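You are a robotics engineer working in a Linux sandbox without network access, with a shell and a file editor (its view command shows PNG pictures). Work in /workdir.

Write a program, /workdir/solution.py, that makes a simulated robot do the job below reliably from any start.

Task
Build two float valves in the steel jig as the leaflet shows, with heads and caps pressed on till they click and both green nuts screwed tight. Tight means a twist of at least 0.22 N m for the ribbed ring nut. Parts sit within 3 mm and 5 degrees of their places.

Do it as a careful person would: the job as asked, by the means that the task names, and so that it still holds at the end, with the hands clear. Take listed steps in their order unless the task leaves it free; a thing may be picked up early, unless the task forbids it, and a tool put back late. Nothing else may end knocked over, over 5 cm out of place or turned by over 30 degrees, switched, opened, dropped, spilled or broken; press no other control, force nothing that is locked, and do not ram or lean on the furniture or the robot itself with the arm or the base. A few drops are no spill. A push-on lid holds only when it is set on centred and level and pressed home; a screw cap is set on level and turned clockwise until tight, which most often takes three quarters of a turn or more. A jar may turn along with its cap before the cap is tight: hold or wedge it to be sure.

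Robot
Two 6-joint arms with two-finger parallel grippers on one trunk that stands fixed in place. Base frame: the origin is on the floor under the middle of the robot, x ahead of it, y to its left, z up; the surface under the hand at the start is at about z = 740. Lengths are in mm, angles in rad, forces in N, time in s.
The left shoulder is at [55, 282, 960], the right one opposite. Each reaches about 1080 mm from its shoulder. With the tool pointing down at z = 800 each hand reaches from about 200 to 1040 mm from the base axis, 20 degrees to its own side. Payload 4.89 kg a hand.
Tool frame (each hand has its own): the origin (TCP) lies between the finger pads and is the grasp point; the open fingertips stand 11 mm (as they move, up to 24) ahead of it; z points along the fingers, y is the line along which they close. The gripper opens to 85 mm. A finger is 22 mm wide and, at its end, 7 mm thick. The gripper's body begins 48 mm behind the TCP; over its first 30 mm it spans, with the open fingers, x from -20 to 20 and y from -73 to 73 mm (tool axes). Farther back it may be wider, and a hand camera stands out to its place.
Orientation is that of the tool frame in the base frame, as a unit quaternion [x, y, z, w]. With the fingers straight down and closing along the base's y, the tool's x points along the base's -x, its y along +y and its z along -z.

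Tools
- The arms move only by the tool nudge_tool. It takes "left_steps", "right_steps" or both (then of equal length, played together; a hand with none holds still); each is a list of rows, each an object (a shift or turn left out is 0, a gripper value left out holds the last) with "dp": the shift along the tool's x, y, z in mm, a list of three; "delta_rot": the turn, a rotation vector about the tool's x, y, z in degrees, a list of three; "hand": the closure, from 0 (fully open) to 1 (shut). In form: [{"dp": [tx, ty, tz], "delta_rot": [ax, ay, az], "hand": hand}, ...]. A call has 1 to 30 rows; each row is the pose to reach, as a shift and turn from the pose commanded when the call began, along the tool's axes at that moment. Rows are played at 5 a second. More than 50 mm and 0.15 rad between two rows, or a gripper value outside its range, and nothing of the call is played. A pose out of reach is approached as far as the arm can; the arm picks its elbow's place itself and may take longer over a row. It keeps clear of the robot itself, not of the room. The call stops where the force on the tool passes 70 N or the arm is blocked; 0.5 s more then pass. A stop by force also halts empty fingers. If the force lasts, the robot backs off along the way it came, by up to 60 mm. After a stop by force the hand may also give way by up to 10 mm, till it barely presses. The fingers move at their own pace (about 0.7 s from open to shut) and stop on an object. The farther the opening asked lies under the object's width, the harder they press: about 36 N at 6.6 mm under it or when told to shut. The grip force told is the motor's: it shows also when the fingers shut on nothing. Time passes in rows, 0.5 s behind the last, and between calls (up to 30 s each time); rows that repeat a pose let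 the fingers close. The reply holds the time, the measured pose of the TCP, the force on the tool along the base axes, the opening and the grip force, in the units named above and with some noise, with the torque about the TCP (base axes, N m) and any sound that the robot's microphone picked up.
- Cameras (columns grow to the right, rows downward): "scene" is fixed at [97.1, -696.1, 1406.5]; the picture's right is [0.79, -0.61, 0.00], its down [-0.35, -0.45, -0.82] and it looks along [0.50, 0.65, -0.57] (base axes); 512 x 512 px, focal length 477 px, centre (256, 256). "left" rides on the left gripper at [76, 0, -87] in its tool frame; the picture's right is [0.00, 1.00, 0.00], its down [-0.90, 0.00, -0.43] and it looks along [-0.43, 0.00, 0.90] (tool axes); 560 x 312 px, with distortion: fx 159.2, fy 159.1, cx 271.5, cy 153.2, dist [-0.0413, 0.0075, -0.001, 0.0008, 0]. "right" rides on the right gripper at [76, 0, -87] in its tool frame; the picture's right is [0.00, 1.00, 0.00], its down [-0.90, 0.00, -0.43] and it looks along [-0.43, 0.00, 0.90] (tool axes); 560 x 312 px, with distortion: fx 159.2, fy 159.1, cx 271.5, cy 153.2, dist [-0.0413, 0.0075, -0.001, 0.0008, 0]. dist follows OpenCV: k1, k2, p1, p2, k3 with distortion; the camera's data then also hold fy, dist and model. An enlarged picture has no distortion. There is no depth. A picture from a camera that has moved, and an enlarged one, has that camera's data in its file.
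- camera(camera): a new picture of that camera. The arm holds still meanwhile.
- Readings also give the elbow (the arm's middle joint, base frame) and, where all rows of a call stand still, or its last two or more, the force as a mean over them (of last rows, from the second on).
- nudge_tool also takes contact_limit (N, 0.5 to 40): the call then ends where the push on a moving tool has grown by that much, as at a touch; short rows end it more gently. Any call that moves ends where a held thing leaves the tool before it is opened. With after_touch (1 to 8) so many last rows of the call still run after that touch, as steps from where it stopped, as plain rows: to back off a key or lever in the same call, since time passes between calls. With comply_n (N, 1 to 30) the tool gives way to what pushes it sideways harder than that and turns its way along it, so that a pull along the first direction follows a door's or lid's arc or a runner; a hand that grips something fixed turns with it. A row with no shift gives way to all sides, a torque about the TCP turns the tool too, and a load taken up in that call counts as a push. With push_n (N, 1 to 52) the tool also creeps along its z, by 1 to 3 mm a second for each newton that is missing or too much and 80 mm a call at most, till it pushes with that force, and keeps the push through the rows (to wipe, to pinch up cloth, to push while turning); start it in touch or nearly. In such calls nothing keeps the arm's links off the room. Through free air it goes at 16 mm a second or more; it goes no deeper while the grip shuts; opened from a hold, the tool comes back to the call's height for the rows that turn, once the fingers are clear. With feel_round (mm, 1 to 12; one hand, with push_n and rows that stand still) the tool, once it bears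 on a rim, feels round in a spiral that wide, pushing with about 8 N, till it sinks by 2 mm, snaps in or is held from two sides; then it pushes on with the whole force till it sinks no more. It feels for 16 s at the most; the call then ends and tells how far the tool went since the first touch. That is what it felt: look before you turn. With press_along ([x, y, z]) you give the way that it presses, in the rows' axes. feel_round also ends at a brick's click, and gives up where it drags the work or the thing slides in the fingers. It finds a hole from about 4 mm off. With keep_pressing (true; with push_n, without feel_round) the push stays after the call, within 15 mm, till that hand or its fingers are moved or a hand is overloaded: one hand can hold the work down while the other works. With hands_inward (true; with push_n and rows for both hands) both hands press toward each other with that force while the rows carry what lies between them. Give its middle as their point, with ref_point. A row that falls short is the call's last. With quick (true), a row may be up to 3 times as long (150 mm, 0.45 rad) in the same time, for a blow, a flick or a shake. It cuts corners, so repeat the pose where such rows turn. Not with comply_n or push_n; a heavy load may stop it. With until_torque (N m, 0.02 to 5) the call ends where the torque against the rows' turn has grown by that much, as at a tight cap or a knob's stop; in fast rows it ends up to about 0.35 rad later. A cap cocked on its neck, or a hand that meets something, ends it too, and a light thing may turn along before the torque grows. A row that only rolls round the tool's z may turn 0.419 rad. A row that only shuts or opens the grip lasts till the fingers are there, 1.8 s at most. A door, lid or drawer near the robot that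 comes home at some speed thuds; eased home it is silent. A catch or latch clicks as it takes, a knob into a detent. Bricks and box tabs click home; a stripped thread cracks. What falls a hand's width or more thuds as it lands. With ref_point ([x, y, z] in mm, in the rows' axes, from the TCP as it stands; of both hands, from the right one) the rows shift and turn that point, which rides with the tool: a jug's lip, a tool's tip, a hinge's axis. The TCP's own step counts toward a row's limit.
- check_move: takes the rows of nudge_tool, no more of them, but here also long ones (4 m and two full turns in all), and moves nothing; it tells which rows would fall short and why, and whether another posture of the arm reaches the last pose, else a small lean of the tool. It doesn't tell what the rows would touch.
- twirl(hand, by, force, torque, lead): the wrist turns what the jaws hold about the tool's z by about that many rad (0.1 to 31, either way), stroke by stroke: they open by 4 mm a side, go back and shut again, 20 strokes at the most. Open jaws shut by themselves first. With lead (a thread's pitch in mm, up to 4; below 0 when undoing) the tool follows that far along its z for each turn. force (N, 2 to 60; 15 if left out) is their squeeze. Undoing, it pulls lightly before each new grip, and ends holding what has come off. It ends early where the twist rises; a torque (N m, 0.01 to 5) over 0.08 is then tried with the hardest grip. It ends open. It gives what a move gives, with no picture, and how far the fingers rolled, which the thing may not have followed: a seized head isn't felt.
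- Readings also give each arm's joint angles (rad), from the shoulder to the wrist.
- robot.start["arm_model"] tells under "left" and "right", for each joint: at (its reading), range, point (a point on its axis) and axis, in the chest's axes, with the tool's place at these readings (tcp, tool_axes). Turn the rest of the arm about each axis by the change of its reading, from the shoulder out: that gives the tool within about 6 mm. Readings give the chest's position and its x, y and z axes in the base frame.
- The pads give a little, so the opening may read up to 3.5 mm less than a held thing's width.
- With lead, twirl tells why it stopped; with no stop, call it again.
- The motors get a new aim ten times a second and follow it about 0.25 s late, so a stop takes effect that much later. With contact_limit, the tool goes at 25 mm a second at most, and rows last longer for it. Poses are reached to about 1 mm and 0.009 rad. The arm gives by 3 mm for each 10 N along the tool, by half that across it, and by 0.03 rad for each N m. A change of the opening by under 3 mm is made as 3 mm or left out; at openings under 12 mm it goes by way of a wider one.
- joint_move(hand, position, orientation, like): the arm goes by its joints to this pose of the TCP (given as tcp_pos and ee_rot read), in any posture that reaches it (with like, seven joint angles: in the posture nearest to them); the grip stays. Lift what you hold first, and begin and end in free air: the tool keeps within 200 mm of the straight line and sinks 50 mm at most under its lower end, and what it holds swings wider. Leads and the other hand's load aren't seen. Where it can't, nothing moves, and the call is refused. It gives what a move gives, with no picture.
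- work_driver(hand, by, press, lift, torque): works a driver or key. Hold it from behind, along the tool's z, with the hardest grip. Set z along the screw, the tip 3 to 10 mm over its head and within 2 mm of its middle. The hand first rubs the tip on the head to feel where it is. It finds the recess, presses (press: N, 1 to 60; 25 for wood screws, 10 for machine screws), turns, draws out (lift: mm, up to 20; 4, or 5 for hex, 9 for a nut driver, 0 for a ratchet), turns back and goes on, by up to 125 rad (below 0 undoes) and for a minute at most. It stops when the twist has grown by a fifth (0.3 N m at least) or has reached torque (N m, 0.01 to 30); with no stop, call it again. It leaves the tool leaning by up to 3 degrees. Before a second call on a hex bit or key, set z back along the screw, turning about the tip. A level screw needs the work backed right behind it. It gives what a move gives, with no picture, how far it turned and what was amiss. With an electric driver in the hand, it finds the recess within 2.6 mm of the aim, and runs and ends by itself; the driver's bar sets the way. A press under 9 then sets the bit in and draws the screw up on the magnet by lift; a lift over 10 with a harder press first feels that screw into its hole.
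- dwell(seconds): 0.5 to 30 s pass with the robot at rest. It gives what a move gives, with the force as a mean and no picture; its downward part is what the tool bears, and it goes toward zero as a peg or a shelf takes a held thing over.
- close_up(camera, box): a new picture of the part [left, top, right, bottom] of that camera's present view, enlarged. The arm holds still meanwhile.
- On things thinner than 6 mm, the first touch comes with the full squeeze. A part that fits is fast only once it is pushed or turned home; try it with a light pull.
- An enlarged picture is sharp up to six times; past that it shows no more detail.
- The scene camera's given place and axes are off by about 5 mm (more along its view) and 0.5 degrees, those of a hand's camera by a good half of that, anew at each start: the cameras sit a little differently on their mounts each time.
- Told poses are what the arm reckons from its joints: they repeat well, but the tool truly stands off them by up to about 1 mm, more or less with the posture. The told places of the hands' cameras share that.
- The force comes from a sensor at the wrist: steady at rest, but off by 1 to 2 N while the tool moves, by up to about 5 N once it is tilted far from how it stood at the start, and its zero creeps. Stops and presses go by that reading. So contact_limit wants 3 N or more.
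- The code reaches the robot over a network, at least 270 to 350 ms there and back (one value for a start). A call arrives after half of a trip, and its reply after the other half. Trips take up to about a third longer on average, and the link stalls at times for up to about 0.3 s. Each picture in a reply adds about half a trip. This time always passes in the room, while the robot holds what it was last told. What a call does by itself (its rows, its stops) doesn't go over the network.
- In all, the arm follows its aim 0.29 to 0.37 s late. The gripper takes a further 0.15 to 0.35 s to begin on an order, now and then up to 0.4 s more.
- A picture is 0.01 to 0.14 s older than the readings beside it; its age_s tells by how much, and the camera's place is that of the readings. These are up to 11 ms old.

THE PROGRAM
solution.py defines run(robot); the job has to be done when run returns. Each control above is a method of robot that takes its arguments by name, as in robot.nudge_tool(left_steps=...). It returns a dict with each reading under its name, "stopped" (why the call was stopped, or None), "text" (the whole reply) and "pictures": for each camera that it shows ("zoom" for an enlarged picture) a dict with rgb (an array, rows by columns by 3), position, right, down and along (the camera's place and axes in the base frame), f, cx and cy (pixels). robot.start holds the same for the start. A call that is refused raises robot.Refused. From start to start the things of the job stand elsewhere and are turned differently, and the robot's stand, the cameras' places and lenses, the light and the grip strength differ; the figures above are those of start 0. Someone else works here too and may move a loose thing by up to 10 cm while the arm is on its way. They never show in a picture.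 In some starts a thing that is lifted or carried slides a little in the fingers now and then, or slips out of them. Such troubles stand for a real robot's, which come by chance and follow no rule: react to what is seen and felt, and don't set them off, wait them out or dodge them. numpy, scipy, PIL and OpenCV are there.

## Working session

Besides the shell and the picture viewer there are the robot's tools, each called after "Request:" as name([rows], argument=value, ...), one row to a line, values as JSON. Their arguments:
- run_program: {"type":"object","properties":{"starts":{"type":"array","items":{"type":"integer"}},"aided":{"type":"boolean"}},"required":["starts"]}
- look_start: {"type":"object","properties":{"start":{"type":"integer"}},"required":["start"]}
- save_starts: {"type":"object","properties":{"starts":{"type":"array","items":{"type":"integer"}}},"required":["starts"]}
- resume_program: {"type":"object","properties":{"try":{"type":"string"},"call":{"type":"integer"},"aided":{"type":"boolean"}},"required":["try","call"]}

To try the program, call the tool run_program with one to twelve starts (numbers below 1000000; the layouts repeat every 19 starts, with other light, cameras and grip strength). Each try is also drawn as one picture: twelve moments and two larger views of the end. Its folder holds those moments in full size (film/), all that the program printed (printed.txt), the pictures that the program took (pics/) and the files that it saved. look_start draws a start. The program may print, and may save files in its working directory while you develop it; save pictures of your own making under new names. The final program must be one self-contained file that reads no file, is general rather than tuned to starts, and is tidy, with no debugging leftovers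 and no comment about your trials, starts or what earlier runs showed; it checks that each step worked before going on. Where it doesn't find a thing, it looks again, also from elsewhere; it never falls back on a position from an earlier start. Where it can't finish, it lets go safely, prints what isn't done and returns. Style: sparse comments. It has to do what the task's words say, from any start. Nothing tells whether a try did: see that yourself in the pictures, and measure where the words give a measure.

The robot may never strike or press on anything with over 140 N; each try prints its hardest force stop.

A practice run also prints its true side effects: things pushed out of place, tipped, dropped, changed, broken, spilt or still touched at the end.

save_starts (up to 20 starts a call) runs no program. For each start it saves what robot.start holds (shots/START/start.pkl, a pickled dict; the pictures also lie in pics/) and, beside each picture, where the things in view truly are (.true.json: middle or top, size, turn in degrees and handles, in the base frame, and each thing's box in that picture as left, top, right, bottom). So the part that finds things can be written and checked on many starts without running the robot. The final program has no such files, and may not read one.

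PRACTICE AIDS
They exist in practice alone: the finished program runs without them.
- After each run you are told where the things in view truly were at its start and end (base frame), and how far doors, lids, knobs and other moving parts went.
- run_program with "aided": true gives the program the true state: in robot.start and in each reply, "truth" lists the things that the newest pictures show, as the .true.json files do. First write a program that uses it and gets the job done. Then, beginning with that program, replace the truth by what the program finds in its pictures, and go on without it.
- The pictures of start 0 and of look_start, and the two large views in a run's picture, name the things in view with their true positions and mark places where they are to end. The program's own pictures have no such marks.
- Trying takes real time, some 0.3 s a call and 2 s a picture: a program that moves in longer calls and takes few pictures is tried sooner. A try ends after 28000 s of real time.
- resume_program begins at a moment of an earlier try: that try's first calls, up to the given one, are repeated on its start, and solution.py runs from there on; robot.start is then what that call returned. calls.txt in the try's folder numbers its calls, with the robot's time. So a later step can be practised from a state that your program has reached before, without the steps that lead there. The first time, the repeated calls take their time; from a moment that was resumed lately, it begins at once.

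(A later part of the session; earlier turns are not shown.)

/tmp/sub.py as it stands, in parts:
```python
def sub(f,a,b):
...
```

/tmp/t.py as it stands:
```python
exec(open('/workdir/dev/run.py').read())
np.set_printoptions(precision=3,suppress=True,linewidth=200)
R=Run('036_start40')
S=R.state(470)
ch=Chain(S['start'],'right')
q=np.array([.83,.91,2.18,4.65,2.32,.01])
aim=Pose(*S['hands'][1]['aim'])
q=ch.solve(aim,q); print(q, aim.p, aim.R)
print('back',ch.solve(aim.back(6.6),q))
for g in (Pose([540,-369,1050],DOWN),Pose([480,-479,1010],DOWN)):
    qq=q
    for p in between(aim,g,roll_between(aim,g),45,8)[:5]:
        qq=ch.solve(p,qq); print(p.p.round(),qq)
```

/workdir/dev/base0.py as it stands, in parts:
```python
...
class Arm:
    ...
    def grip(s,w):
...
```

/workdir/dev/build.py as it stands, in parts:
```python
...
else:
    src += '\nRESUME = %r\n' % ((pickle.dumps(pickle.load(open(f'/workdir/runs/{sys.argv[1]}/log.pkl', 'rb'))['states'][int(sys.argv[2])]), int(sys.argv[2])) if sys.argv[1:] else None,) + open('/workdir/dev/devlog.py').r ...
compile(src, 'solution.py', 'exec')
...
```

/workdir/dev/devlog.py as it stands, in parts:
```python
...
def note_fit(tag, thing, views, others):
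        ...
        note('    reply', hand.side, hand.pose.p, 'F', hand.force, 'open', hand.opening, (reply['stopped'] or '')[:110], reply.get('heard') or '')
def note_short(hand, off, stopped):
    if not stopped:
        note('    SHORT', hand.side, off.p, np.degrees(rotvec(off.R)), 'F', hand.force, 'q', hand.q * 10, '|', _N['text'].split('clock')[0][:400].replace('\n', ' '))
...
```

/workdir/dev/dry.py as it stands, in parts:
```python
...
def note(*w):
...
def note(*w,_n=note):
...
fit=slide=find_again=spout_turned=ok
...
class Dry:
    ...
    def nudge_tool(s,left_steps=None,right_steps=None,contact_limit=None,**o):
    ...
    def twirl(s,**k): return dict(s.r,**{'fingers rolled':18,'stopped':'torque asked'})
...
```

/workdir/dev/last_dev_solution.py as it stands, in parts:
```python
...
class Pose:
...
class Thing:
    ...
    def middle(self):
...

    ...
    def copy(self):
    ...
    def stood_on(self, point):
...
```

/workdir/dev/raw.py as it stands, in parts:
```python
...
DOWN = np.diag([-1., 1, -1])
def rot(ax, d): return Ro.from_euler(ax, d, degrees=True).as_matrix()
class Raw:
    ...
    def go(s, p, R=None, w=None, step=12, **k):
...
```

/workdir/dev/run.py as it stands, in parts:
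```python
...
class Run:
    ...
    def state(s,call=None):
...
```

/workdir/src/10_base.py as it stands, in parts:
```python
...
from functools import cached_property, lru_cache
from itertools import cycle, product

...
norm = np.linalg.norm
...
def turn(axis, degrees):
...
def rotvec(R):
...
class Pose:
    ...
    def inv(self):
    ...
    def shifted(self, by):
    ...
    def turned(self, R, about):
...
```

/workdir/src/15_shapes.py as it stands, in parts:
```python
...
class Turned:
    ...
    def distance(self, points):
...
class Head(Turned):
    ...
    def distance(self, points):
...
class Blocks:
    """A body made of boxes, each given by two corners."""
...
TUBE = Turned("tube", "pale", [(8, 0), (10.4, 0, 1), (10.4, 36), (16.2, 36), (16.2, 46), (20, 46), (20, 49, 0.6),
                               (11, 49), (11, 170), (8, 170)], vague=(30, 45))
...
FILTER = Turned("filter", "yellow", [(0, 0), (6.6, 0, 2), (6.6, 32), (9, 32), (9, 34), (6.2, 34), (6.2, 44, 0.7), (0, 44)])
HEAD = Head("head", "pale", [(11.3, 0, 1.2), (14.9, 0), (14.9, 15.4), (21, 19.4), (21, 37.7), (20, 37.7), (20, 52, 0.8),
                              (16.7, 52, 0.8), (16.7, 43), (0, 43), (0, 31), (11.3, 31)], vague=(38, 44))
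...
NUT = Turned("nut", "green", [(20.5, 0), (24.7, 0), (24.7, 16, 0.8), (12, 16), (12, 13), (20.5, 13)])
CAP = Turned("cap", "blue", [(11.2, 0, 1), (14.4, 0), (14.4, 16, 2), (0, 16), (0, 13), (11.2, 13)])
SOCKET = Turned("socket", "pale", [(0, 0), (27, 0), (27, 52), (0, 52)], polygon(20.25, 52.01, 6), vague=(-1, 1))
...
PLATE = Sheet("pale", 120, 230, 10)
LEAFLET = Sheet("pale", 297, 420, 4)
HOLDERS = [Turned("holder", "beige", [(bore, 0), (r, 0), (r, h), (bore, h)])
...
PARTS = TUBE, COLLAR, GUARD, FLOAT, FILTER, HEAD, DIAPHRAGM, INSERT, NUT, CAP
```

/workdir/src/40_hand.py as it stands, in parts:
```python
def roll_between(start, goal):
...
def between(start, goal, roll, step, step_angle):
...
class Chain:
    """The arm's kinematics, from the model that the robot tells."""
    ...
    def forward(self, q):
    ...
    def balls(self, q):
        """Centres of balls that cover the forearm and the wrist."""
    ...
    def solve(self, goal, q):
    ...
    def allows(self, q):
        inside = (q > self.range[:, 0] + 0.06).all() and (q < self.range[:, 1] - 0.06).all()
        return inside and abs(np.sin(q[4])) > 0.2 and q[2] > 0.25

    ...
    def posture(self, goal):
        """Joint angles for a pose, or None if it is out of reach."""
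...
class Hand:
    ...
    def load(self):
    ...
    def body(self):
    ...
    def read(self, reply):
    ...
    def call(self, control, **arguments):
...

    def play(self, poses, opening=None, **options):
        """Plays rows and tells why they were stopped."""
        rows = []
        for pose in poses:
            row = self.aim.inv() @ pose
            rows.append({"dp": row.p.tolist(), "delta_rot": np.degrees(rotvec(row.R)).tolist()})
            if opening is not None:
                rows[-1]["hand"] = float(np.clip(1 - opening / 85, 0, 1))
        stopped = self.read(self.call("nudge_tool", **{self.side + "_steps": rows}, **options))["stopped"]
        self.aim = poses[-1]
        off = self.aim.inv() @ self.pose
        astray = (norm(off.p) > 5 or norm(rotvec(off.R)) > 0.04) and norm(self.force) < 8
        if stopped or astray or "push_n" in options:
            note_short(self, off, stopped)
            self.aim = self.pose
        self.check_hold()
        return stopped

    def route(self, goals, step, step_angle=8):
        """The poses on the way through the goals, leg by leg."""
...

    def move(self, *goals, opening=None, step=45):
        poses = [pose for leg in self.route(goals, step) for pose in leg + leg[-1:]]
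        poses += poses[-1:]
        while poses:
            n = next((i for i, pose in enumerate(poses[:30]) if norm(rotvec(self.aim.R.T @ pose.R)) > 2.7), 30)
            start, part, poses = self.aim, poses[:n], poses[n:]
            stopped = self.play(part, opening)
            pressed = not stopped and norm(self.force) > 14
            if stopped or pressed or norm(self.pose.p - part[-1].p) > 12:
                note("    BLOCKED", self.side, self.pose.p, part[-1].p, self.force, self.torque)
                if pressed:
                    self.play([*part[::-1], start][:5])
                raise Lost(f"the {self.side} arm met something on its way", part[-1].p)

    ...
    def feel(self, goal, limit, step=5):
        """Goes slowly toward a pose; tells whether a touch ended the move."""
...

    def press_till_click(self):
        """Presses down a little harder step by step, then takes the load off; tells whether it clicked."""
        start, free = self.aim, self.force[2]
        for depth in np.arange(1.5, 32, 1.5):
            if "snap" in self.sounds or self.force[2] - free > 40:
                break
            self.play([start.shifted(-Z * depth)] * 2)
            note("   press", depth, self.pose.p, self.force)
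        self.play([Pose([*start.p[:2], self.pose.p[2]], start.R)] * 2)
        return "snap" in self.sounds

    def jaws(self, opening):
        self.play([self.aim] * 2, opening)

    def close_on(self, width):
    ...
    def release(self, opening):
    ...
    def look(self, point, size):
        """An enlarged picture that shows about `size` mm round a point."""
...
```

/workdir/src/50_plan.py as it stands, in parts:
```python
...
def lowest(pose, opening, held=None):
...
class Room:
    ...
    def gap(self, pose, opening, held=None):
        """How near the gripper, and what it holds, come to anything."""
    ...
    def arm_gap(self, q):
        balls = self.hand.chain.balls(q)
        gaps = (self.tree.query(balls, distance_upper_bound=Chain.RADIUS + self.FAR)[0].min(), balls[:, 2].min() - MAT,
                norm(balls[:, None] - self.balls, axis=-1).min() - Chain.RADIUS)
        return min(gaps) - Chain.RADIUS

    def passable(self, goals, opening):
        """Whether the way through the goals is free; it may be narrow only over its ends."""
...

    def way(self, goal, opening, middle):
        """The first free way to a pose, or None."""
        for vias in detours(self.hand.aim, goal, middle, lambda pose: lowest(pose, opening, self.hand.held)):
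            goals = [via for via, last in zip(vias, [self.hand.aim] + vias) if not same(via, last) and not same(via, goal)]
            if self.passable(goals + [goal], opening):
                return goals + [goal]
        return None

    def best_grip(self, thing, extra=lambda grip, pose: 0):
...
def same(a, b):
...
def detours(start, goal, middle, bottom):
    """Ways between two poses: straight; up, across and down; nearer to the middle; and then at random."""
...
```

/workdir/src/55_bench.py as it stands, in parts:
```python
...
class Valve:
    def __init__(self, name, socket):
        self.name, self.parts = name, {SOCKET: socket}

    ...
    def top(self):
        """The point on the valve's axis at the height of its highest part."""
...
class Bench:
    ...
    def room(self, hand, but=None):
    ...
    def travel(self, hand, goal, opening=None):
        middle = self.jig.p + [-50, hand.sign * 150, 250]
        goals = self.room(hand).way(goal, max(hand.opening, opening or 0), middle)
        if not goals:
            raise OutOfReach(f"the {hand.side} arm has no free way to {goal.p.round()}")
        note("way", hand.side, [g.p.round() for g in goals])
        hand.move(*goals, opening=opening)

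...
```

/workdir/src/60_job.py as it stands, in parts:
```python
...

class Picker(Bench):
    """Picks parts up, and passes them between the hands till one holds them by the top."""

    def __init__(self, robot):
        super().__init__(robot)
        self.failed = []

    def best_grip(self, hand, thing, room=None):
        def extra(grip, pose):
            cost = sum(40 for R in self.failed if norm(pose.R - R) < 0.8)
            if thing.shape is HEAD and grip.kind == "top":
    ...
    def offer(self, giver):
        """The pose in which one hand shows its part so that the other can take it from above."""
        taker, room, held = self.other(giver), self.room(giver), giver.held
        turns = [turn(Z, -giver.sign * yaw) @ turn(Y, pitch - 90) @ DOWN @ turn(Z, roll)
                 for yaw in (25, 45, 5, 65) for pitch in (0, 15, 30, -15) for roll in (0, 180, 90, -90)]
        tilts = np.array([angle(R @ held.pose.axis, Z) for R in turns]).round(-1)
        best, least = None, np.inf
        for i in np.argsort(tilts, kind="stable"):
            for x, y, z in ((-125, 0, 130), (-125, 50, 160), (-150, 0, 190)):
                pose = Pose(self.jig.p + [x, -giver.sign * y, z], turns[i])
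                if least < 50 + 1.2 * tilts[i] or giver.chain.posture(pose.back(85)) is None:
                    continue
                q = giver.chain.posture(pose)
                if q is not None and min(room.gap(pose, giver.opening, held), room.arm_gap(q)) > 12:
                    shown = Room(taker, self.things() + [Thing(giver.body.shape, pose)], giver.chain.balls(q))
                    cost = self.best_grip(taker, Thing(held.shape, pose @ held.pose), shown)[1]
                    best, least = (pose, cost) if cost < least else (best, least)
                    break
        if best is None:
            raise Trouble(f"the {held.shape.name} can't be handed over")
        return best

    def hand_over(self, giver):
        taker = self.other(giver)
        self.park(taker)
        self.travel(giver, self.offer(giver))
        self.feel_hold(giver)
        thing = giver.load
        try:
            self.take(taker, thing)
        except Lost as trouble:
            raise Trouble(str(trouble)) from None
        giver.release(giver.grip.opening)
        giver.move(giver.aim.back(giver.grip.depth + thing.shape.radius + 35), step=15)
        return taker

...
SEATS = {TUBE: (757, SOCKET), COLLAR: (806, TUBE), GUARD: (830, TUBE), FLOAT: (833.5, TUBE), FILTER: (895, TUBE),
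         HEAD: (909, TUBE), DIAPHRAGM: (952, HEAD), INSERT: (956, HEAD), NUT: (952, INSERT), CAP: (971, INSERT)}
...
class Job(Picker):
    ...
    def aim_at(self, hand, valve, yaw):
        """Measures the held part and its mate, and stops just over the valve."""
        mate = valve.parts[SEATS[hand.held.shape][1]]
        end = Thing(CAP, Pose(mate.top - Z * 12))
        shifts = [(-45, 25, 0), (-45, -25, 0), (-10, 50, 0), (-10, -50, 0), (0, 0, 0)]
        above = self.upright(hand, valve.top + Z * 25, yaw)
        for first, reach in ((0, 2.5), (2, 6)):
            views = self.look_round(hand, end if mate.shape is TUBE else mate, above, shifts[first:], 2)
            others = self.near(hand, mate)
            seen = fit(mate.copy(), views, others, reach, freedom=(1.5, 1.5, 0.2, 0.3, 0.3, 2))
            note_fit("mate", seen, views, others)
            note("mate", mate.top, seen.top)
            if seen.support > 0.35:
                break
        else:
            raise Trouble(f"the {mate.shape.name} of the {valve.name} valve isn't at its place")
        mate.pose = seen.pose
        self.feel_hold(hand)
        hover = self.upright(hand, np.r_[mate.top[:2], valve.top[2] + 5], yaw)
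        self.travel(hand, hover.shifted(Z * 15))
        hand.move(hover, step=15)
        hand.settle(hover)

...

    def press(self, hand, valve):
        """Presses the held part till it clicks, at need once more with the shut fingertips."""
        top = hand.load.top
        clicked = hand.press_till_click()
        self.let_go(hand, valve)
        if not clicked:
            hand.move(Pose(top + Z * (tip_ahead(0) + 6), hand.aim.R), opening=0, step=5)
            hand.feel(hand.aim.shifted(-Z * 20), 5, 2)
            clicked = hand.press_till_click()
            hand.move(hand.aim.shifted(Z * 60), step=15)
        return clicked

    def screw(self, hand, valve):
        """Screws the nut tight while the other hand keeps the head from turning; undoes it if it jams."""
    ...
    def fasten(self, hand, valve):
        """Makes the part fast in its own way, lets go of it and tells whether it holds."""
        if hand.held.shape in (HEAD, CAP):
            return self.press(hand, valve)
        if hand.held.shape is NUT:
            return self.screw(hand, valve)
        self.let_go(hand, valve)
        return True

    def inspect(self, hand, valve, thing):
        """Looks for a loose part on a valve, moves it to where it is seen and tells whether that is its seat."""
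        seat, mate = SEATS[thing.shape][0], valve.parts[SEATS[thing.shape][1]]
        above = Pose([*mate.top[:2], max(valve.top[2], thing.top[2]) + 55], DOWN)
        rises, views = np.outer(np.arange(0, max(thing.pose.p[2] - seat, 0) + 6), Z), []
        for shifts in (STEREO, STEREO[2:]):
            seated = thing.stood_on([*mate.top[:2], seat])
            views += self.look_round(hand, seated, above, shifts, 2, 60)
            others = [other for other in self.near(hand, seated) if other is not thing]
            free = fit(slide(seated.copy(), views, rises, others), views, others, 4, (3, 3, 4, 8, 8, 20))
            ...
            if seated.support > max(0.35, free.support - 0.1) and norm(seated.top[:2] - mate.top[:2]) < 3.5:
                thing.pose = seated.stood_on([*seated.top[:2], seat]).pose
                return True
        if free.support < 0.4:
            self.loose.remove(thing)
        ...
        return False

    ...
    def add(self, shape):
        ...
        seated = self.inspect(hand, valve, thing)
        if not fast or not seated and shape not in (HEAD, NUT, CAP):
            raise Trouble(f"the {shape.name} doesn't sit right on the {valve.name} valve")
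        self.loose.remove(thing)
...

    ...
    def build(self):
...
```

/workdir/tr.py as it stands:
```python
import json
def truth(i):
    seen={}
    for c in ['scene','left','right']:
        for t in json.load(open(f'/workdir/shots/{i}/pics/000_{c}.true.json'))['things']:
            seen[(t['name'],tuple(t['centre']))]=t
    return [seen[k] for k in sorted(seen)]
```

```bash
cd /workdir && cat >> /tmp/t.py <<'EOF'
np.set_printoptions(precision=0)
print(ch.forward(q)[1]); print(ch.balls(q))
EOF
python /tmp/t.py | tail -28; ls runs/039_start40 runs/039_start40/film
```

```text
[445. -80. 936.] [0.751 0.781 2.339 4.52  2.232 0.114]
[ 448. -117.  943.] [0.643 0.632 2.477 4.37  2.109 0.178]
[ 451. -153.  949.] [0.512 0.454 2.584 4.178 1.964 0.196]
[ 454. -189.  956.] [0.361 0.242 2.654 3.923 1.81  0.171]
[ 457. -225.  963.] [0.2   0.014 2.678 3.603 1.663 0.107]
[[  60. -420.  960.]
 [ -43. -327.  960.]
 [ 279. -167. 1222.]
 [ 294. -150.  830.]
 [ 200.  -65.  830.]
 [ 300.  -56.  930.]]
[[ 294. -150.  830.]
 [ 200.  -65.  830.]
 [ 200.  -64.  930.]
 [ 280. -166. 1197.]
 [ 282. -163. 1148.]
 [ 284. -161. 1099.]
 [ 286. -159. 1050.]
 [ 287. -157. 1002.]
 [ 289. -155.  953.]
 [ 291. -153.  904.]
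 [ 293. -151.  855.]
 [ 278. -136.  830.]
 [ 247. -107.  830.]
 [ 215.  -79.  830.]
 [ 200.  -65.  855.]
 [ 200.  -64.  905.]
 [ 226.  -62.  930.]]
runs/039_start40:
calls.txt
film
film.png
printed.txt
solution.py

runs/039_start40/film:
00_0s.png
01_42s.png
02_71s.png
03_105s.png
04_150s.png
05_217s.png
06_270s.png
07_372s.png
08_511s.png
09_668s.png
10_741s.png
11_861s.png
```

```bash
cd /workdir && cat dev/raw.py - > solution.py <<'EOF'
import re, json
def run(robot):
    h = Raw(robot, 'right', (0, 0))
    robot.nudge_tool(left_steps=[{'dp': [0, 40*k, -8*k]} for k in range(1, 9)])
    out = []
    def row(p, R):
        return {'dp': (h.R.T @ (np.array(p, float) - h.p)).tolist(), 'delta_rot': Ro.from_matrix(h.R.T @ R).as_rotvec(degrees=True).tolist()}
    for name, R in (('down', DOWN), ('level0', rot('y', -90) @ DOWN), ('level25', rot('z', 25) @ rot('y', -90) @ DOWN), ('level65', rot('z', 65) @ rot('y', -90) @ DOWN), ('p30', rot('z', 25) @ rot('y', -60) @ DOWN)):
        for y in (60, -40, -140, -260):
            for z in (800, 950, 1080):
                r = robot.check_move(right_steps=[row(h.p + [60, 0, 30], h.R), row((640, y, z), R), row((150, y, z), R)])
                t = r['text']
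                m = re.findall(r'row (\d): ([^;]*); short by ([\d.]+) mm', t)
                out.append((name, R.tolist(), y, z, m))
    json.dump(out, open('map.json', 'w'))
    print(t[:300])
EOF
```

```text
(no output)
```

Request:
resume_program(try="036_start40", call=467)

```text
start 40: the program ran to its end; ended at 882 s after 61 calls; force stops 0; side effects: iv filter2 is still touched; picture: runs/040_start40/film.png
truly, at the start (base frame, mm): riser tube middle [891.0, 341.0, 757.0], turned 89.0 degrees; height collar middle [656.0, 221.0, 758.0], turned 166.0 degrees; float guard middle [718.0, 238.0, 764.0], turned -90.0 degrees; ring float middle [718.0, 150.0, 771.0], turned -90.0 degrees; inlet filter middle [571.0, 158.0, 768.0], turned -22.0 degrees; rubber diaphragm middle [520.0, 343.0, 753.0], turned 101.0 degrees; pilot insert middle [545.0, 266.0, 759.0], turned -90.0 degrees; riser tube middle [750.0, -242.0, 831.0], turned 19.0 degrees; height collar middle [603.0, -314.0, 758.0], turned 19.0 degrees; float guard middle [718.0, -312.0, 764.0], turned -90.0 degrees; ring float middle [735.0, -422.0, 771.0], turned 162.0 degrees; inlet filter middle [461.0, -335.0, 748.0], turned 109.0 degrees; rubber diaphragm middle [489.0, -224.0, 751.0], turned 89.0 degrees; pilot insert middle [577.0, -392.0, 759.0], turned -1.0 degrees; spout head middle [642.0, 361.0, 762.0], turned 116.0 degrees; ribbed ring nut middle [508.0, 103.0, 752.0], turned -178.0 degrees
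truly, at the end (base frame, mm): riser tube middle [610.0, -100.0, 842.0], turned 86.0 degrees; height collar middle [610.0, 19.0, 818.0], turned 171.0 degrees; float guard middle [610.0, 20.0, 848.0], turned -87.0 degrees; ring float middle [610.0, 20.0, 859.0], turned -99.0 degrees; inlet filter middle [611.0, 20.0, 917.0], turned -44.0 degrees; rubber diaphragm middle [520.0, 343.0, 753.0], turned 100.0 degrees; pilot insert middle [545.0, 266.0, 759.0], turned -90.0 degrees; riser tube middle [610.0, 20.0, 842.0], turned -94.0 degrees; height collar middle [610.0, -100.0, 818.0], turned 33.0 degrees; float guard middle [611.0, -100.0, 848.0], turned -93.0 degrees; ring float middle [610.0, -100.0, 859.0], turned 165.0 degrees; inlet filter middle [554.0, 278.0, 997.0], turned -103.0 degrees; rubber diaphragm middle [489.0, -224.0, 751.0], turned 89.0 degrees; pilot insert middle [577.0, -392.0, 759.0], turned -1.0 degrees; spout head middle [642.0, 361.0, 762.0], turned 116.0 degrees; ribbed ring nut middle [508.0, 103.0, 752.0], turned -178.0 degrees
right hand would fall short: row 3 (row 3: the arm would meet the robot's body; short by 233.0 mm and 0.0 rad; no clear posture reaches the last pose from here; it does with the tool turned by [-0.122, -0.052, -0.227] rad about the base axes)
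```

```bash
cd /workdir && cat > /tmp/t.py <<'EOF'
exec(open('/workdir/dev/run.py').read())
import json
np.set_printoptions(precision=0,suppress=True,linewidth=200)
S=Run('036_start40').state(470)
ch=Chain(S['start'],'right')
for name,R,y,z,m in json.load(open('runs/040_start40/map.json')):
    s=f"{name:8s} y{y:5d} z{z:5d} "+' '.join(f"r{a}:{b[:22]}:{c}" for a,b,c in m)
    if m and m[-1][0]=='3':
        pose=Pose([150+float(m[-1][2]),y,z],np.array(R))
        q=ch.at
        for p in between(ch.tool,Pose([640,y,z],R),roll_between(ch.tool,Pose([640,y,z],R)),40,8)+between(Pose([640,y,z],R),pose,0,30,8):
            q=ch.solve(p,q) if q is not None else None
        if q is not None:
            B=ch.balls(q); i=B[:,0].argmin()
            s+=f"  ball {B[i]} j5 {B[1]} q {(q*10)}"
    print(s)
EOF
python /tmp/t.py
```

```text
down     y   60 z  800 r3:the arm would meet the:26.0  ball [ 127.  -28. 1042.] j5 [ 127.  -28. 1042.] q [11.  3. 22. 25. 16. 11.]
down     y   60 z  950 
down     y   60 z 1080 
down     y  -40 z  800 r3:the arm would meet the:26.0  ball [ 105. -347. 1358.] j5 [ 116. -120. 1042.] q [ 9.  2. 24. 26. 16.  9.]
down     y  -40 z  950 
down     y  -40 z 1080 
down     y -140 z  800 r3:the arm would meet the:26.0  ball [  50. -419. 1363.] j5 [ 101. -206. 1042.] q [ 7. -0. 27. 26. 16.  7.]
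down     y -140 z  950 
down     y -140 z 1080 
down     y -260 z  800 r3:the arm would meet the:121.0  ball [  -0. -420. 1358.] j5 [ 172. -272. 1042.] q [ 1. -2. 28. 26. 16.  1.]
down     y -260 z  950 r3:the arm would meet the:3.0  ball [-272. -492. 1180.] j5 [  56. -283. 1192.] q [  2. -10.  26.  15.  16.   2.]
down     y -260 z 1080 
level0   y   60 z  800 r3:the arm would meet the:314.0  ball [222.  59. 700.] j5 [222.  59. 700.] q [10. 13. 17. 45. 25. -0.]
level0   y   60 z  950 r3:the arm would meet the:289.0  ball [197.  59. 850.] j5 [197.  59. 850.] q [10.  9. 19. 43. 26. -0.]
level0   y   60 z 1080 r3:the arm would meet the:190.0  ball [ 98.  59. 980.] j5 [ 98.  59. 980.] q [12.  6. 19. 41. 28. -0.]
level0   y  -40 z  800 r3:the arm would meet the:314.0  ball [222. -40. 700.] j5 [222. -40. 700.] q [ 8. 13. 19. 47. 24. -0.]
level0   y  -40 z  950 r3:the arm would meet the:289.0  ball [197. -40. 850.] j5 [197. -40. 850.] q [ 9.  9. 21. 46. 25. -0.]
level0   y  -40 z 1080 r3:the arm would meet the:184.0  ball [ 92. -40. 980.] j5 [ 92. -40. 980.] q [11.  5. 22. 43. 27. -0.]
level0   y -140 z  800 r3:joint 4 at its end (1 :443.0  ball [ 351. -140.  700.] j5 [ 351. -140.  700.] q [ 4. 13. 19. 48. 20. -0.]
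level0   y -140 z  950 r3:joint 4 at its end (1 :307.0  ball [ 215. -140.  850.] j5 [ 215. -140.  850.] q [ 6.  8. 24. 48. 22. -0.]
level0   y -140 z 1080 r3:the arm would meet the:159.0  ball [  67. -140.  980.] j5 [  67. -140.  980.] q [10.  4. 25. 45. 26. -0.]
level0   y -260 z  800 r2:joint 4 at its end (1 :141.0
level0   y -260 z  950 r3:joint 4 at its end (1 :437.0  ball [ 345. -260.  851.] j5 [ 345. -260.  851.] q [ 1.  8. 23. 48. 17. -0.]
level0   y -260 z 1080 r3:the arm would meet the:268.0  ball [ 168. -392. 1346.] j5 [ 176. -261.  980.] q [ 2.  3. 28. 46. 18. -0.]
level25  y   60 z  800 r3:the arm would meet the:297.0  ball [228. -43. 700.] j5 [228. -43. 700.] q [ 8. 13. 19. 47. 20. -0.]
level25  y   60 z  950 r3:the arm would meet the:268.0  ball [199. -42. 850.] j5 [199. -42. 850.] q [ 9.  9. 21. 46. 20. -0.]
level25  y   60 z 1080 r3:the arm would meet the:54.0  ball [-15. -42. 980.] j5 [-15. -42. 980.] q [14.  5. 22. 43. 25. -0.]
level25  y  -40 z  800 r3:joint 4 at its end (1 :426.0  ball [ 357. -143.  700.] j5 [ 357. -143.  700.] q [ 4. 13. 19. 48. 15. -0.]
level25  y  -40 z  950 r3:joint 4 at its end (1 :295.0  ball [ 226. -142.  850.] j5 [ 226. -142.  850.] q [ 6.  8. 24. 48. 17. -0.]
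level25  y  -40 z 1080 r3:the arm would meet the:14.0  ball [ -55. -142.  980.] j5 [ -55. -142.  980.] q [15.  4. 25. 44. 26. -0.]
level25  y -140 z  800 r2:joint 4 at its end (1 :70.0
level25  y -140 z  950 r3:joint 4 at its end (1 :402.0  ball [ 333. -242.  850.] j5 [ 333. -242.  850.] q [ 2.  8. 24. 48. 13. -0.]
level25  y -140 z 1080 r3:the arm would meet the:213.0  ball [ 144. -242.  980.] j5 [ 144. -242.  980.] q [ 4.  3. 28. 46. 15. -0.]
level25  y -260 z  800 r2:joint 4 at its end (1 :195.0
level25  y -260 z  950 r3:joint 4 at its end (1 :450.0  ball [ 350. -485.  851.] j5 [ 381. -362.  851.] q [-2.  8. 23. 48.  9. -0.]
level25  y -260 z 1080 r3:the arm would meet the:317.0  ball [ 163. -463. 1346.] j5 [ 248. -362.  980.] q [-5.  3. 28. 46.  7. -0.]
level65  y   60 z  800 r3:joint 4 at its end (1 :320.0  ball [ 368. -160.  701.] j5 [ 368. -160.  701.] q [ 4. 13. 19. 48.  8. -0.]
level65  y   60 z  950 r3:joint 4 at its end (1 :204.0  ball [ 252. -159.  850.] j5 [ 252. -159.  850.] q [ 5.  8. 24. 48.  9. -0.]
level65  y   60 z 1080 
level65  y  -40 z  800 r3:joint 4 at its end (1 :381.0  ball [ 429. -260.  701.] j5 [ 429. -260.  701.] q [ 1. 13. 20. 48.  5. -0.]
level65  y  -40 z  950 r3:joint 4 at its end (1 :290.0  ball [ 338. -259.  850.] j5 [ 338. -259.  850.] q [ 1.  8. 24. 48.  5. -0.]
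level65  y  -40 z 1080 r3:the arm would meet the:123.0  ball [ 166. -391. 1347.] j5 [ 171. -260.  980.] q [ 2.  3. 28. 46.  6. -0.]
level65  y -140 z  800 r2:joint 4 at its end (1 :133.0
level65  y -140 z  950 r3:joint 4 at its end (1 :283.0  ball [ 295. -481.  850.] j5 [ 331. -359.  850.] q [-3.  9. 25. 49.  2. -0.]
level65  y -140 z 1080 r3:the arm would meet the:194.0  ball [ 161. -462. 1347.] j5 [ 241. -359.  980.] q [-5.  3. 28. 46. -0. -0.]
level65  y -260 z  800 r2:joint 4 at its end (1 :227.0
level65  y -260 z  950 r3:joint 4 at its end (1 :320.0  ball [ 292. -582.  850.] j5 [ 368. -479.  850.] q [-6.  9. 24. 48. -2. -0.]
level65  y -260 z 1080 r3:the arm would meet the:201.0  ball [ 122. -514. 1346.] j5 [ 249. -479.  980.] q [-10.   3.  28.  46.  -6.  -0.]
p30      y   60 z  800 r3:the arm would meet the:288.0  ball [212. -67. 836.] j5 [212. -67. 836.] q [ 8.  9. 22. 41. 19.  2.]
p30      y   60 z  950 r3:the arm would meet the:37.0  ball [ -16.  -98. 1000.] j5 [ -16.  -98. 1000.] q [14.  3. 24. 35. 24.  6.]
p30      y   60 z 1080 r3:the arm would meet the:37.0  ball [ -16.  -98. 1130.] j5 [ -16.  -98. 1130.] q [14.  0. 23. 31. 24.  6.]
p30      y  -40 z  800 r3:the arm would meet the:296.0  ball [ 214. -156.  835.] j5 [ 214. -156.  835.] q [ 6.  9. 24. 43. 17.  1.]
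p30      y  -40 z  950 
p30      y  -40 z 1080 
p30      y -140 z  800 r3:the arm would meet the:305.0  ball [ 216. -241.  835.] j5 [ 216. -241.  835.] q [ 3. 10. 26. 46. 14. -1.]
p30      y -140 z  950 r3:the arm would meet the:233.0  ball [ 146. -246.  985.] j5 [ 146. -246.  985.] q [ 4.  2. 28. 41. 15. -0.]
p30      y -140 z 1080 
p30      y -260 z  800 r3:the arm would meet the:357.0  ball [ 227. -456.  841.] j5 [ 259. -333.  841.] q [-3. 10. 26. 46. 10. -4.]
p30      y -260 z  950 r3:the arm would meet the:334.0  ball [ 140. -436. 1354.] j5 [ 236. -331.  992.] q [-3.  2. 28. 39. 10. -4.]
p30      y -260 z 1080 r3:the arm would meet the:233.0  ball [-245. -207. 1115.] j5 [ 131. -306. 1134.] q [ -6. -12.  27.  23.   7.  -7.]
```

```bash
cd /workdir
cat dev/dry.py | head -80; grep -n STATE runs/036_start54/log.txt | sed -n 5,16p
```

```text
"""kinematic dry run of the planner on detected layouts"""
import sys; args=sys.argv[1:]
exec(open('/workdir/dev/lib.py').read())
VERB='-v' in args; args=[a for a in args if a!='-v']
def note(*w):
    if VERB or w[0] in('TROUBLE',): print('   ',*w)
    if w[0]=='grip' and (w[3]!='top' or w[5]<HOLDS[SH[w[2]]]['top'][0][0]+10 or w[4]<HOLDS[SH[w[2]]]['top'][0][2] or w[8]>25): print('   ',*[round(float(x)) if isinstance(x,float) else x for x in w])
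def note(*w,_n=note):
    _n(*w)
    if w[0]=='way' and len(w[2])>1 and time.time()-T0[0]>3: print('    slow way',w[1:],round(time.time()-T0[0]))
    T0[0]=time.time()
T0=[time.time()]
def ok(thing,*a,**k):
    if sys._getframe(1).f_code.co_name=="read_spout": thing.pose=Pose(thing.pose.p,turn(Z,SP[0]))
    thing.support=thing.latest=1; thing.expected=100; return thing
fit=slide=find_again=spout_turned=ok
def plainness(t,*a): return -abs(wrap(t.yaw-SP[0]))*2
SP=[-90]
def best_fit(things,*a,**k): return ok(things[0])
Hand.look=Hand.snap=lambda s,*a: None
class Dry:
    width=0; Refused=KeyError
    def __init__(s,i):
        s.start=pickle.load(open(f'/workdir/shots/{i}/start.pkl','rb')); s.r=dict(s.start); s.rows=0; s.calls=0
        s.ch={k:Chain(s.start,k) for k in('left','right')}
    def nudge_tool(s,left_steps=None,right_steps=None,contact_limit=None,**o):
        k='left' if left_steps else 'right'; rows=left_steps or right_steps; r=s.r; assert len(rows)<=30
        P=Pose(r[k+'_tcp_pos'],Rotation.from_quat(r[k+'_ee_rot']).as_matrix()); q=np.array(r[k+'_joint angles'])[Chain.JOINTS]
        r['heard']=None; r['stopped']=None; last=P; s.calls+=1; s.rows+=len(rows)+5
        if sys._getframe(3).f_code.co_name=='press_till_click': r['heard']='snap'
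        for row in rows:
            T=P@Pose(row['dp'],spin(np.radians(row['delta_rot'])))
            assert norm(T.p-last.p)<50 and norm(rotvec(last.R.T@T.R))<0.419
            q=s.ch[k].solve(T,q); assert q is not None,T.p
            assert (q>s.ch[k].range[:,0]).all() and (q<s.ch[k].range[:,1]).all(),q
            last=T
            if 'hand' in row:
                w=85*(1-row['hand']); closing=sys._getframe(3).f_code.co_name=='jaws' and w<r[k+'_opening']
                r[k+'_opening']=(w+12 if w else 11) if closing else w; r[k+'_gripper_force']=35 if closing else 0
        r[k+'_tcp_pos']=last.p; r[k+'_ee_rot']=Rotation.from_matrix(last.R).as_quat(); a=np.zeros(7); a[Chain.JOINTS]=q; r[k+'_joint angles']=a
        return r
    def twirl(s,**k): return dict(s.r,**{'fingers rolled':18,'stopped':'torque asked'})
for i in map(int,args):
    DRY=Dry(i); job=Job(DRY); F=pickle.load(open(f'/workdir/dev/fixed_{i}.pkl','rb'))
    job.jig=Pose(F['jig']); job.leaflet=Thing(LEAFLET,Pose(*F['leaf']))
    job.fixed=[job.leaflet,Thing(PLATE,job.jig@Pose([-60,0,-50]))]+[Thing(HOLDERS[k],Pose(p)) for k,p in F['holders']]
    job.valves=[Valve(h.side,Thing(SOCKET,job.jig@p)) for h,(_,p) in zip(job.hands,SOCKETS.members)]
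    job.loose=[Thing(SH[n],Pose(p,R)) for n,p,R in pickle.load(open(f'/workdir/dev/found_{i}.pkl','rb'))]
    for t in job.loose:
        if t.tilt<7 or t.shape is DIAPHRAGM: t.pose=Pose([*t.middle[:2],752 if t.pose.p[2]>750 else MAT if t.pose.p[2]>743 else TABLE],turn(Z,heading(t.pose.R[:,0])))
    job.search=lambda p: None
    def nosurvey(*a): raise Trouble('survey')
    t0=time.time(); print('layout',i,job.jig.p)
    n=sum(len(job.sweep(h,[job.jig.p[:2]+[x,h.sign*y] for k,x in enumerate((-60,80,220)) for y in (110,270,430)[::(-1)**k]])) for h in job.hands)
    job.survey=nosurvey
    _rs=job.read_spout; cnt=[0]
    def rs(h,v,_rs=_rs,cnt=cnt):
        cnt[0]+=1; SP[0]=-102 if cnt[0]%2 else -90; return _rs(h,v)
    job.read_spout=rs
    try: job.build()
    except Trouble as e: print('   FAILED',e)
    print('    views',n,'cpu %.0f'%(time.time()-t0),'calls',DRY.calls,'sim %.0f s'%(DRY.rows/5),'spouts',[round(job.spout_error(v.parts[HEAD])) for v in job.valves if HEAD in v.parts],flush=True)
115:[202 338s] STATE
137:[236 397s] STATE
159:[270 454s] STATE
181:[304 511s] STATE
202:[335 564s] STATE
224:[367 617s] STATE
245:[396 667s] STATE
278:[445 752s] STATE
310:[485 815s] STATE
389:[592 1012s] STATE
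406:[615 1045s] STATE
414:[625 1062s] STATE
```

```bash
cd /workdir && cat > /tmp/e.py <<'EOF'
exec(open('/workdir/dev/sub.py').read())
sub('src/40_hand.py', "return inside and abs(np.sin(q[4])) > 0.2 and q[2] > 0.25", "return inside and abs(np.sin(q[4])) > 0.2 and 0.25 < q[2] < 2.75")
sub('src/40_hand.py', '''    def play(self, poses, opening=None, **options):
        """Plays rows and tells why they were stopped."""
        rows = []
        for pose in poses:
            row = self.aim.inv() @ pose
            rows.append({"dp": row.p.tolist(), "delta_rot": np.degrees(rotvec(row.R)).tolist()})
            if opening is not None:
                rows[-1]["hand"] = float(np.clip(1 - opening / 85, 0, 1))
        stopped = self.read(self.call("nudge_tool", **{self.side + "_steps": rows}, **options))["stopped"]
''', '''    def steps(self, poses, opening=None):
        closure = {} if opening is None else {"hand": float(np.clip(1 - opening / 85, 0, 1))}
        rows = [self.aim.inv() @ pose for pose in poses]
        return {self.side + "_steps": [{"dp": row.p.tolist(), "delta_rot": np.degrees(rotvec(row.R)).tolist(), **closure}
                                       for row in rows]}

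    def play(self, poses, opening=None, **options):
        """Plays rows and tells why they were stopped."""
        stopped = self.read(self.call("nudge_tool", **self.steps(poses, opening), **options))["stopped"]
''')
sub('src/40_hand.py', '''    def move(self, *goals''', '''    def approves(self, goals):
        """Whether the robot itself finds a way in reach and clear of its own body."""
        poses = [pose for leg in self.route(goals, 90, 20) for pose in leg]
        text = self.call("check_move", **self.steps(poses[:30]))["text"]
        note_check(self, text)
        return "fall short" not in text

    def move(self, *goals''')
sub('src/40_hand.py', '''    def press_till_click(self):
        """Presses down a little harder step by step, then takes the load off; tells whether it clicked."""
''', '''    def press_till_click(self):
        """Presses down harder step by step, rocks a held part that sticks, and tells whether it clicked."""
''')
sub('src/40_hand.py', '''            note("   press", depth, self.pose.p, self.force)
''', '''            note("   press", depth, self.pose.p, self.force)
        eased = self.aim.shifted(Z * min(9, depth))
        for around in range(0, 720, 60):
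            if self.held and "snap" not in self.sounds:
                self.play([eased.turned(turn(turn(Z, around) @ X, 3), self.load.middle)] * 2)
                note("   rock", around, self.pose.p, self.force)
''')
sub('src/15_shapes.py', '''LEAFLET = Sheet''', '''TRUNK = Blocks([[(-300, -280, 0), (160, 280, 900)]])
LEAFLET = Sheet''')
sub('src/50_plan.py', '''                norm(balls[:, None] - self.balls, axis=-1).min() - Chain.RADIUS)''', '''                norm(balls[:, None] - self.balls, axis=-1).min() - Chain.RADIUS, TRUNK.distance(balls).min())''')
sub('src/50_plan.py', '''        """The first free way to a pose, or None."""
        for vias in detours(self.hand.aim, goal, middle, lambda pose: lowest(pose, opening, self.hand.held)):
            goals = [via for via, last in zip(vias, [self.hand.aim] + vias) if not same(via, last) and not same(via, goal)]
            if self.passable(goals + [goal], opening):
                return goals + [goal]
        return None
''', '''        """The free ways to a pose, the plainest first."""
        for vias in detours(self.hand.aim, goal, middle, lambda pose: lowest(pose, opening, self.hand.held)):
            goals = [via for via, last in zip(vias, [self.hand.aim] + vias) if not same(via, last) and not same(via, goal)]
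            if self.passable(goals + [goal], opening):
                yield goals + [goal]
''')
sub('src/50_plan.py', "def way(self", "def ways(self")
sub('src/10_base.py', "cycle, product", "cycle, islice, product")
sub('src/55_bench.py', '''        goals = self.room(hand).way(goal, max(hand.opening, opening or 0), middle)
''', '''        ways = self.room(hand).ways(goal, max(hand.opening, opening or 0), middle)
        goals = next(filter(hand.approves, islice(ways, 15)), None)
''')
sub('src/55_bench.py', "self.name, self.parts = name, {SOCKET: socket}", "self.name, self.parts, self.doubts = name, {SOCKET: socket}, []")
sub('src/60_job.py', '''                if least < 50 + 1.2 * tilts[i] or giver.chain.posture(pose.back(85)) is None:
                    continue
                q = giver.chain.posture(pose)
                if q is not None and min(room.gap(pose, giver.opening, held), room.arm_gap(q)) > 12:
''', '''                if least < 50 + 1.2 * tilts[i]:
                    continue
                q, back = (giver.chain.posture(pose.back(by)) for by in (0, retreat(giver) + 10))
                if q is None or back is None or room.arm_gap(back) < 0:
                    continue
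                if min(room.gap(pose, giver.opening, held), room.arm_gap(q)) > 12:
''')
sub('src/60_job.py', '''        giver.release(giver.grip.opening)
        giver.move(giver.aim.back(giver.grip.depth + thing.shape.radius + 35), step=15)
''', '''        clear = giver.aim.back(retreat(giver))
        giver.release(giver.grip.opening)
        giver.move(clear, step=15)
''')
sub('src/60_job.py', '''

class Picker(Bench):''', '''UPRIGHT = (1.5, 1.5, 0.2, 0.3, 0.3, 2)


def retreat(hand):
    """How far a hand draws back to be clear of the part that it lets go."""
    return hand.grip.depth + hand.held.shape.radius + 25


class Picker(Bench):''')
sub('src/60_job.py', "reach, freedom=(1.5, 1.5, 0.2, 0.3, 0.3, 2))", "reach, UPRIGHT)")
sub('src/60_job.py', '''    def press(self, hand, valve):''', '''    def off_centre(self, valve, thing, views):
        """How far the filter lies beside the middle of the tube's end; the head would catch on its flange."""
        tube, seated = valve.parts[TUBE].copy(), thing.stood_on([*thing.middle[:2], SEATS[FILTER][0]])
        others = [part for part in valve.parts.values() if part.shape is not TUBE]
        fit(tube, views, others + [seated], 2.5, UPRIGHT)
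        fit(seated, views, others + [tube], 1.5, UPRIGHT)
        note_fit("centre", seated, views, others + [tube])
        note("off centre", (seated.middle - tube.top)[:2] * 100, tube.support, seated.support)
        return (seated.middle - tube.top) * [1, 1, 0]

    def centre(self, hand, valve):
        """Shifts the held filter to the middle of the tube."""
        for left in range(6, -1, -1):
            hand.feel(hand.aim.shifted(-Z * 6), 5, 1.5)
            off = self.off_centre(valve, hand.load, [hand.look(valve.top, 50)])
            note("   at", hand.pose.p * 10)
            if norm(off) < 0.35 or not left:
                return
            hand.move(hand.aim.shifted(Z * 2.5 - off))

    def press(self, hand, valve):''')
sub('src/60_job.py', '''            return self.screw(hand, valve)
''', '''            return self.screw(hand, valve)
        if hand.held.shape is FILTER:
            self.centre(hand, valve)
''')
sub('src/60_job.py', '''                thing.pose = seated.stood_on([*seated.top[:2], seat]).pose
                return True
''', '''                thing.pose = seated.stood_on([*seated.top[:2], seat]).pose
                return thing.shape is not FILTER or norm(self.off_centre(valve, thing, views)) < 0.68
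''')
sub('src/60_job.py', '''        if not fast or not seated and shape not in (HEAD, NUT, CAP):
''', '''        if seated and not fast and shape in (HEAD, CAP):
            valve.doubts.append(f"its {shape.name} was pressed on but didn't click")
        elif not fast or not seated and shape not in (HEAD, NUT, CAP):
''')
sub('src/60_job.py', '''        job.build()
        print("Both valves are built.")
    except Trouble as trouble:
        print(f"The job isn't done: {trouble}.")
        for valve in job.valves:
            lacking = [shape.name for shape in PARTS if shape not in valve.parts]
            print(f"The {valve.name} valve lacks: {', '.join(lacking) or 'no part'}.")
''', '''        job.build()
    except Trouble as trouble:
        print(f"The job isn't done: {trouble}.")
    for valve in job.valves:
        faults = valve.doubts + [f"it lacks the {shape.name}" for shape in PARTS if shape not in valve.parts]
        print(f"The {valve.name} valve " + (f"isn't done: {'; '.join(faults)}." if faults else "has all its parts."))
''')
sub('dev/devlog.py', "def note_short(", '''def note_check(hand, text):
    if 'every row' not in text:
        note('    CHECK', hand.side, text[:200])
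def note_short(''')
sub('dev/dry.py', "    def twirl(s", "    def check_move(s,**k): return {'text':'every row'}\n    def twirl(s")
sub('dev/dry.py', "job.survey=nosurvey", "job.survey=nosurvey; job.off_centre=lambda *a: np.zeros(3)")
EOF
python /tmp/e.py; cat dev/lib.py | head -20; cat dev/dryall.sh; cat dev/build.py
```

```text
import sys,glob,pickle,time
sys.path.insert(0,'/workdir')
from tr import truth
def note(*a): pass
def note_view(v,p): v.picture=p
note_fit=note_reply=note_state=note_short=note
exec(''.join(open(f).read()+'\n' for f in sorted(glob.glob('/workdir/src/*.py'))),globals())
np.set_printoptions(precision=2, suppress=True, linewidth=200)
def survey_log(i):
    return pickle.load(open(glob.glob(f'/workdir/runs/01[123]_start{i}/log.pkl')[0],'rb'))
from PIL import Image, ImageDraw
class FakeHand:
    def __init__(s,side): s.side=side; s.mount=MOUNT; s.balance=np.ones(3); s.opening=85; s.shift=np.zeros(3); s.sign=1 if side=='left' else -1
def views_of(L,hands):
    out=[]
    for l in L:
        h=hands[l['side']]; h.opening=l.get('opening',85); v=View(l['pic'],h); v.tag=l['tag']; v.log=l; out.append(v)
    return out
def survey_views(i):
    hands={s:FakeHand(s) for s in ('left','right')}
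cd /workdir; export OMP_NUM_THREADS=1 OPENBLAS_NUM_THREADS=1; python dev/dry.py 0 1 2 3 4 5 6 7 8 > /tmp/o1 2>&1 & python dev/dry.py 9 10 11 12 13 14 15 16 17 18 > /tmp/o2 2>&1; wait; cat /tmp/o1 /tmp/o2
"""python dev/build.py [final | RUN CALL]"""
import glob, pickle, re, sys
src = ''.join(open(f).read() for f in sorted(glob.glob('/workdir/src/*.py')))
if sys.argv[1:] == ['final']:
    src = ''.join(l for l in src.splitlines(True) if not re.match(r'\s*note(_\w+)?\(', l))
else:
    src += '\nRESUME = %r\n' % ((pickle.dumps(pickle.load(open(f'/workdir/runs/{sys.argv[1]}/log.pkl', 'rb'))['states'][int(sys.argv[2])]), int(sys.argv[2])) if sys.argv[1:] else None,) + open('/workdir/dev/devlog.py').read()
compile(src, 'solution.py', 'exec')
open('/workdir/solution.py', 'w').write(src)
```

```bash
cd /workdir && sed -i 's/note_state=note_short=note/note_state=note_short=note_check=note/' dev/lib.py && (time bash dev/dryall.sh) 2>&1 | grep -v "grip " | cut -c1-150; python dev/build.py 036_start54 367
```

```text
layout 0 [610. -40. 800.]
    views 18 cpu 15 calls 418 sim 887 s spouts [0, 0]
layout 1 [660. -90. 800.]
    views 18 cpu 16 calls 440 sim 946 s spouts [0, 0]
layout 2 [610. -40. 800.]
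    views 18 cpu 17 calls 453 sim 982 s spouts [0, 0]
layout 3 [610. -40. 800.]
    slow way ('left', [array([581., 120., 923.]), array([581., 120., 923.]), array([485., -90., 960.])]) 16
    views 18 cpu 36 calls 451 sim 976 s spouts [0, 0]
layout 4 [660. -40. 800.]
    views 18 cpu 14 calls 431 sim 923 s spouts [0, 0]
layout 5 [660.  10. 800.]
    slow way ('left', [array([705., 161., 997.]), array([535., -40., 997.]), array([535., -40., 960.])]) 4
    views 18 cpu 21 calls 449 sim 976 s spouts [0, 0]
layout 6 [610. -90. 800.]
    views 18 cpu 14 calls 431 sim 922 s spouts [0, 0]
layout 7 [610. -90. 800.]
    views 18 cpu 22 calls 429 sim 922 s spouts [0, 0]
layout 8 [660. -90. 800.]
    views 18 cpu 18 calls 429 sim 919 s spouts [0, 0]
layout 9 [610. -90. 800.]
    views 18 cpu 19 calls 431 sim 925 s spouts [0, 0]
layout 10 [610. -40. 800.]
    views 18 cpu 17 calls 442 sim 956 s spouts [0, 0]
layout 11 [660.  10. 800.]
    views 18 cpu 18 calls 431 sim 923 s spouts [0, 0]
layout 12 [610. -40. 800.]
    views 18 cpu 17 calls 432 sim 928 s spouts [0, 0]
layout 13 [710. -40. 800.]
    views 18 cpu 15 calls 422 sim 899 s spouts [0, 0]
layout 14 [610. -40. 800.]
    views 18 cpu 15 calls 430 sim 923 s spouts [0, 0]
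layout 15 [610. -90. 800.]
    views 18 cpu 14 calls 430 sim 925 s spouts [0, 0]
layout 16 [660. -90. 800.]
    views 18 cpu 17 calls 444 sim 963 s spouts [0, 0]
layout 17 [660.  10. 800.]
    views 18 cpu 17 calls 454 sim 988 s spouts [0, 0]
layout 18 [660. -90. 800.]
    views 18 cpu 13 calls 431 sim 924 s spouts [0, 0]

real	2m52.729s
user	5m30.660s
sys	0m0.512s
```

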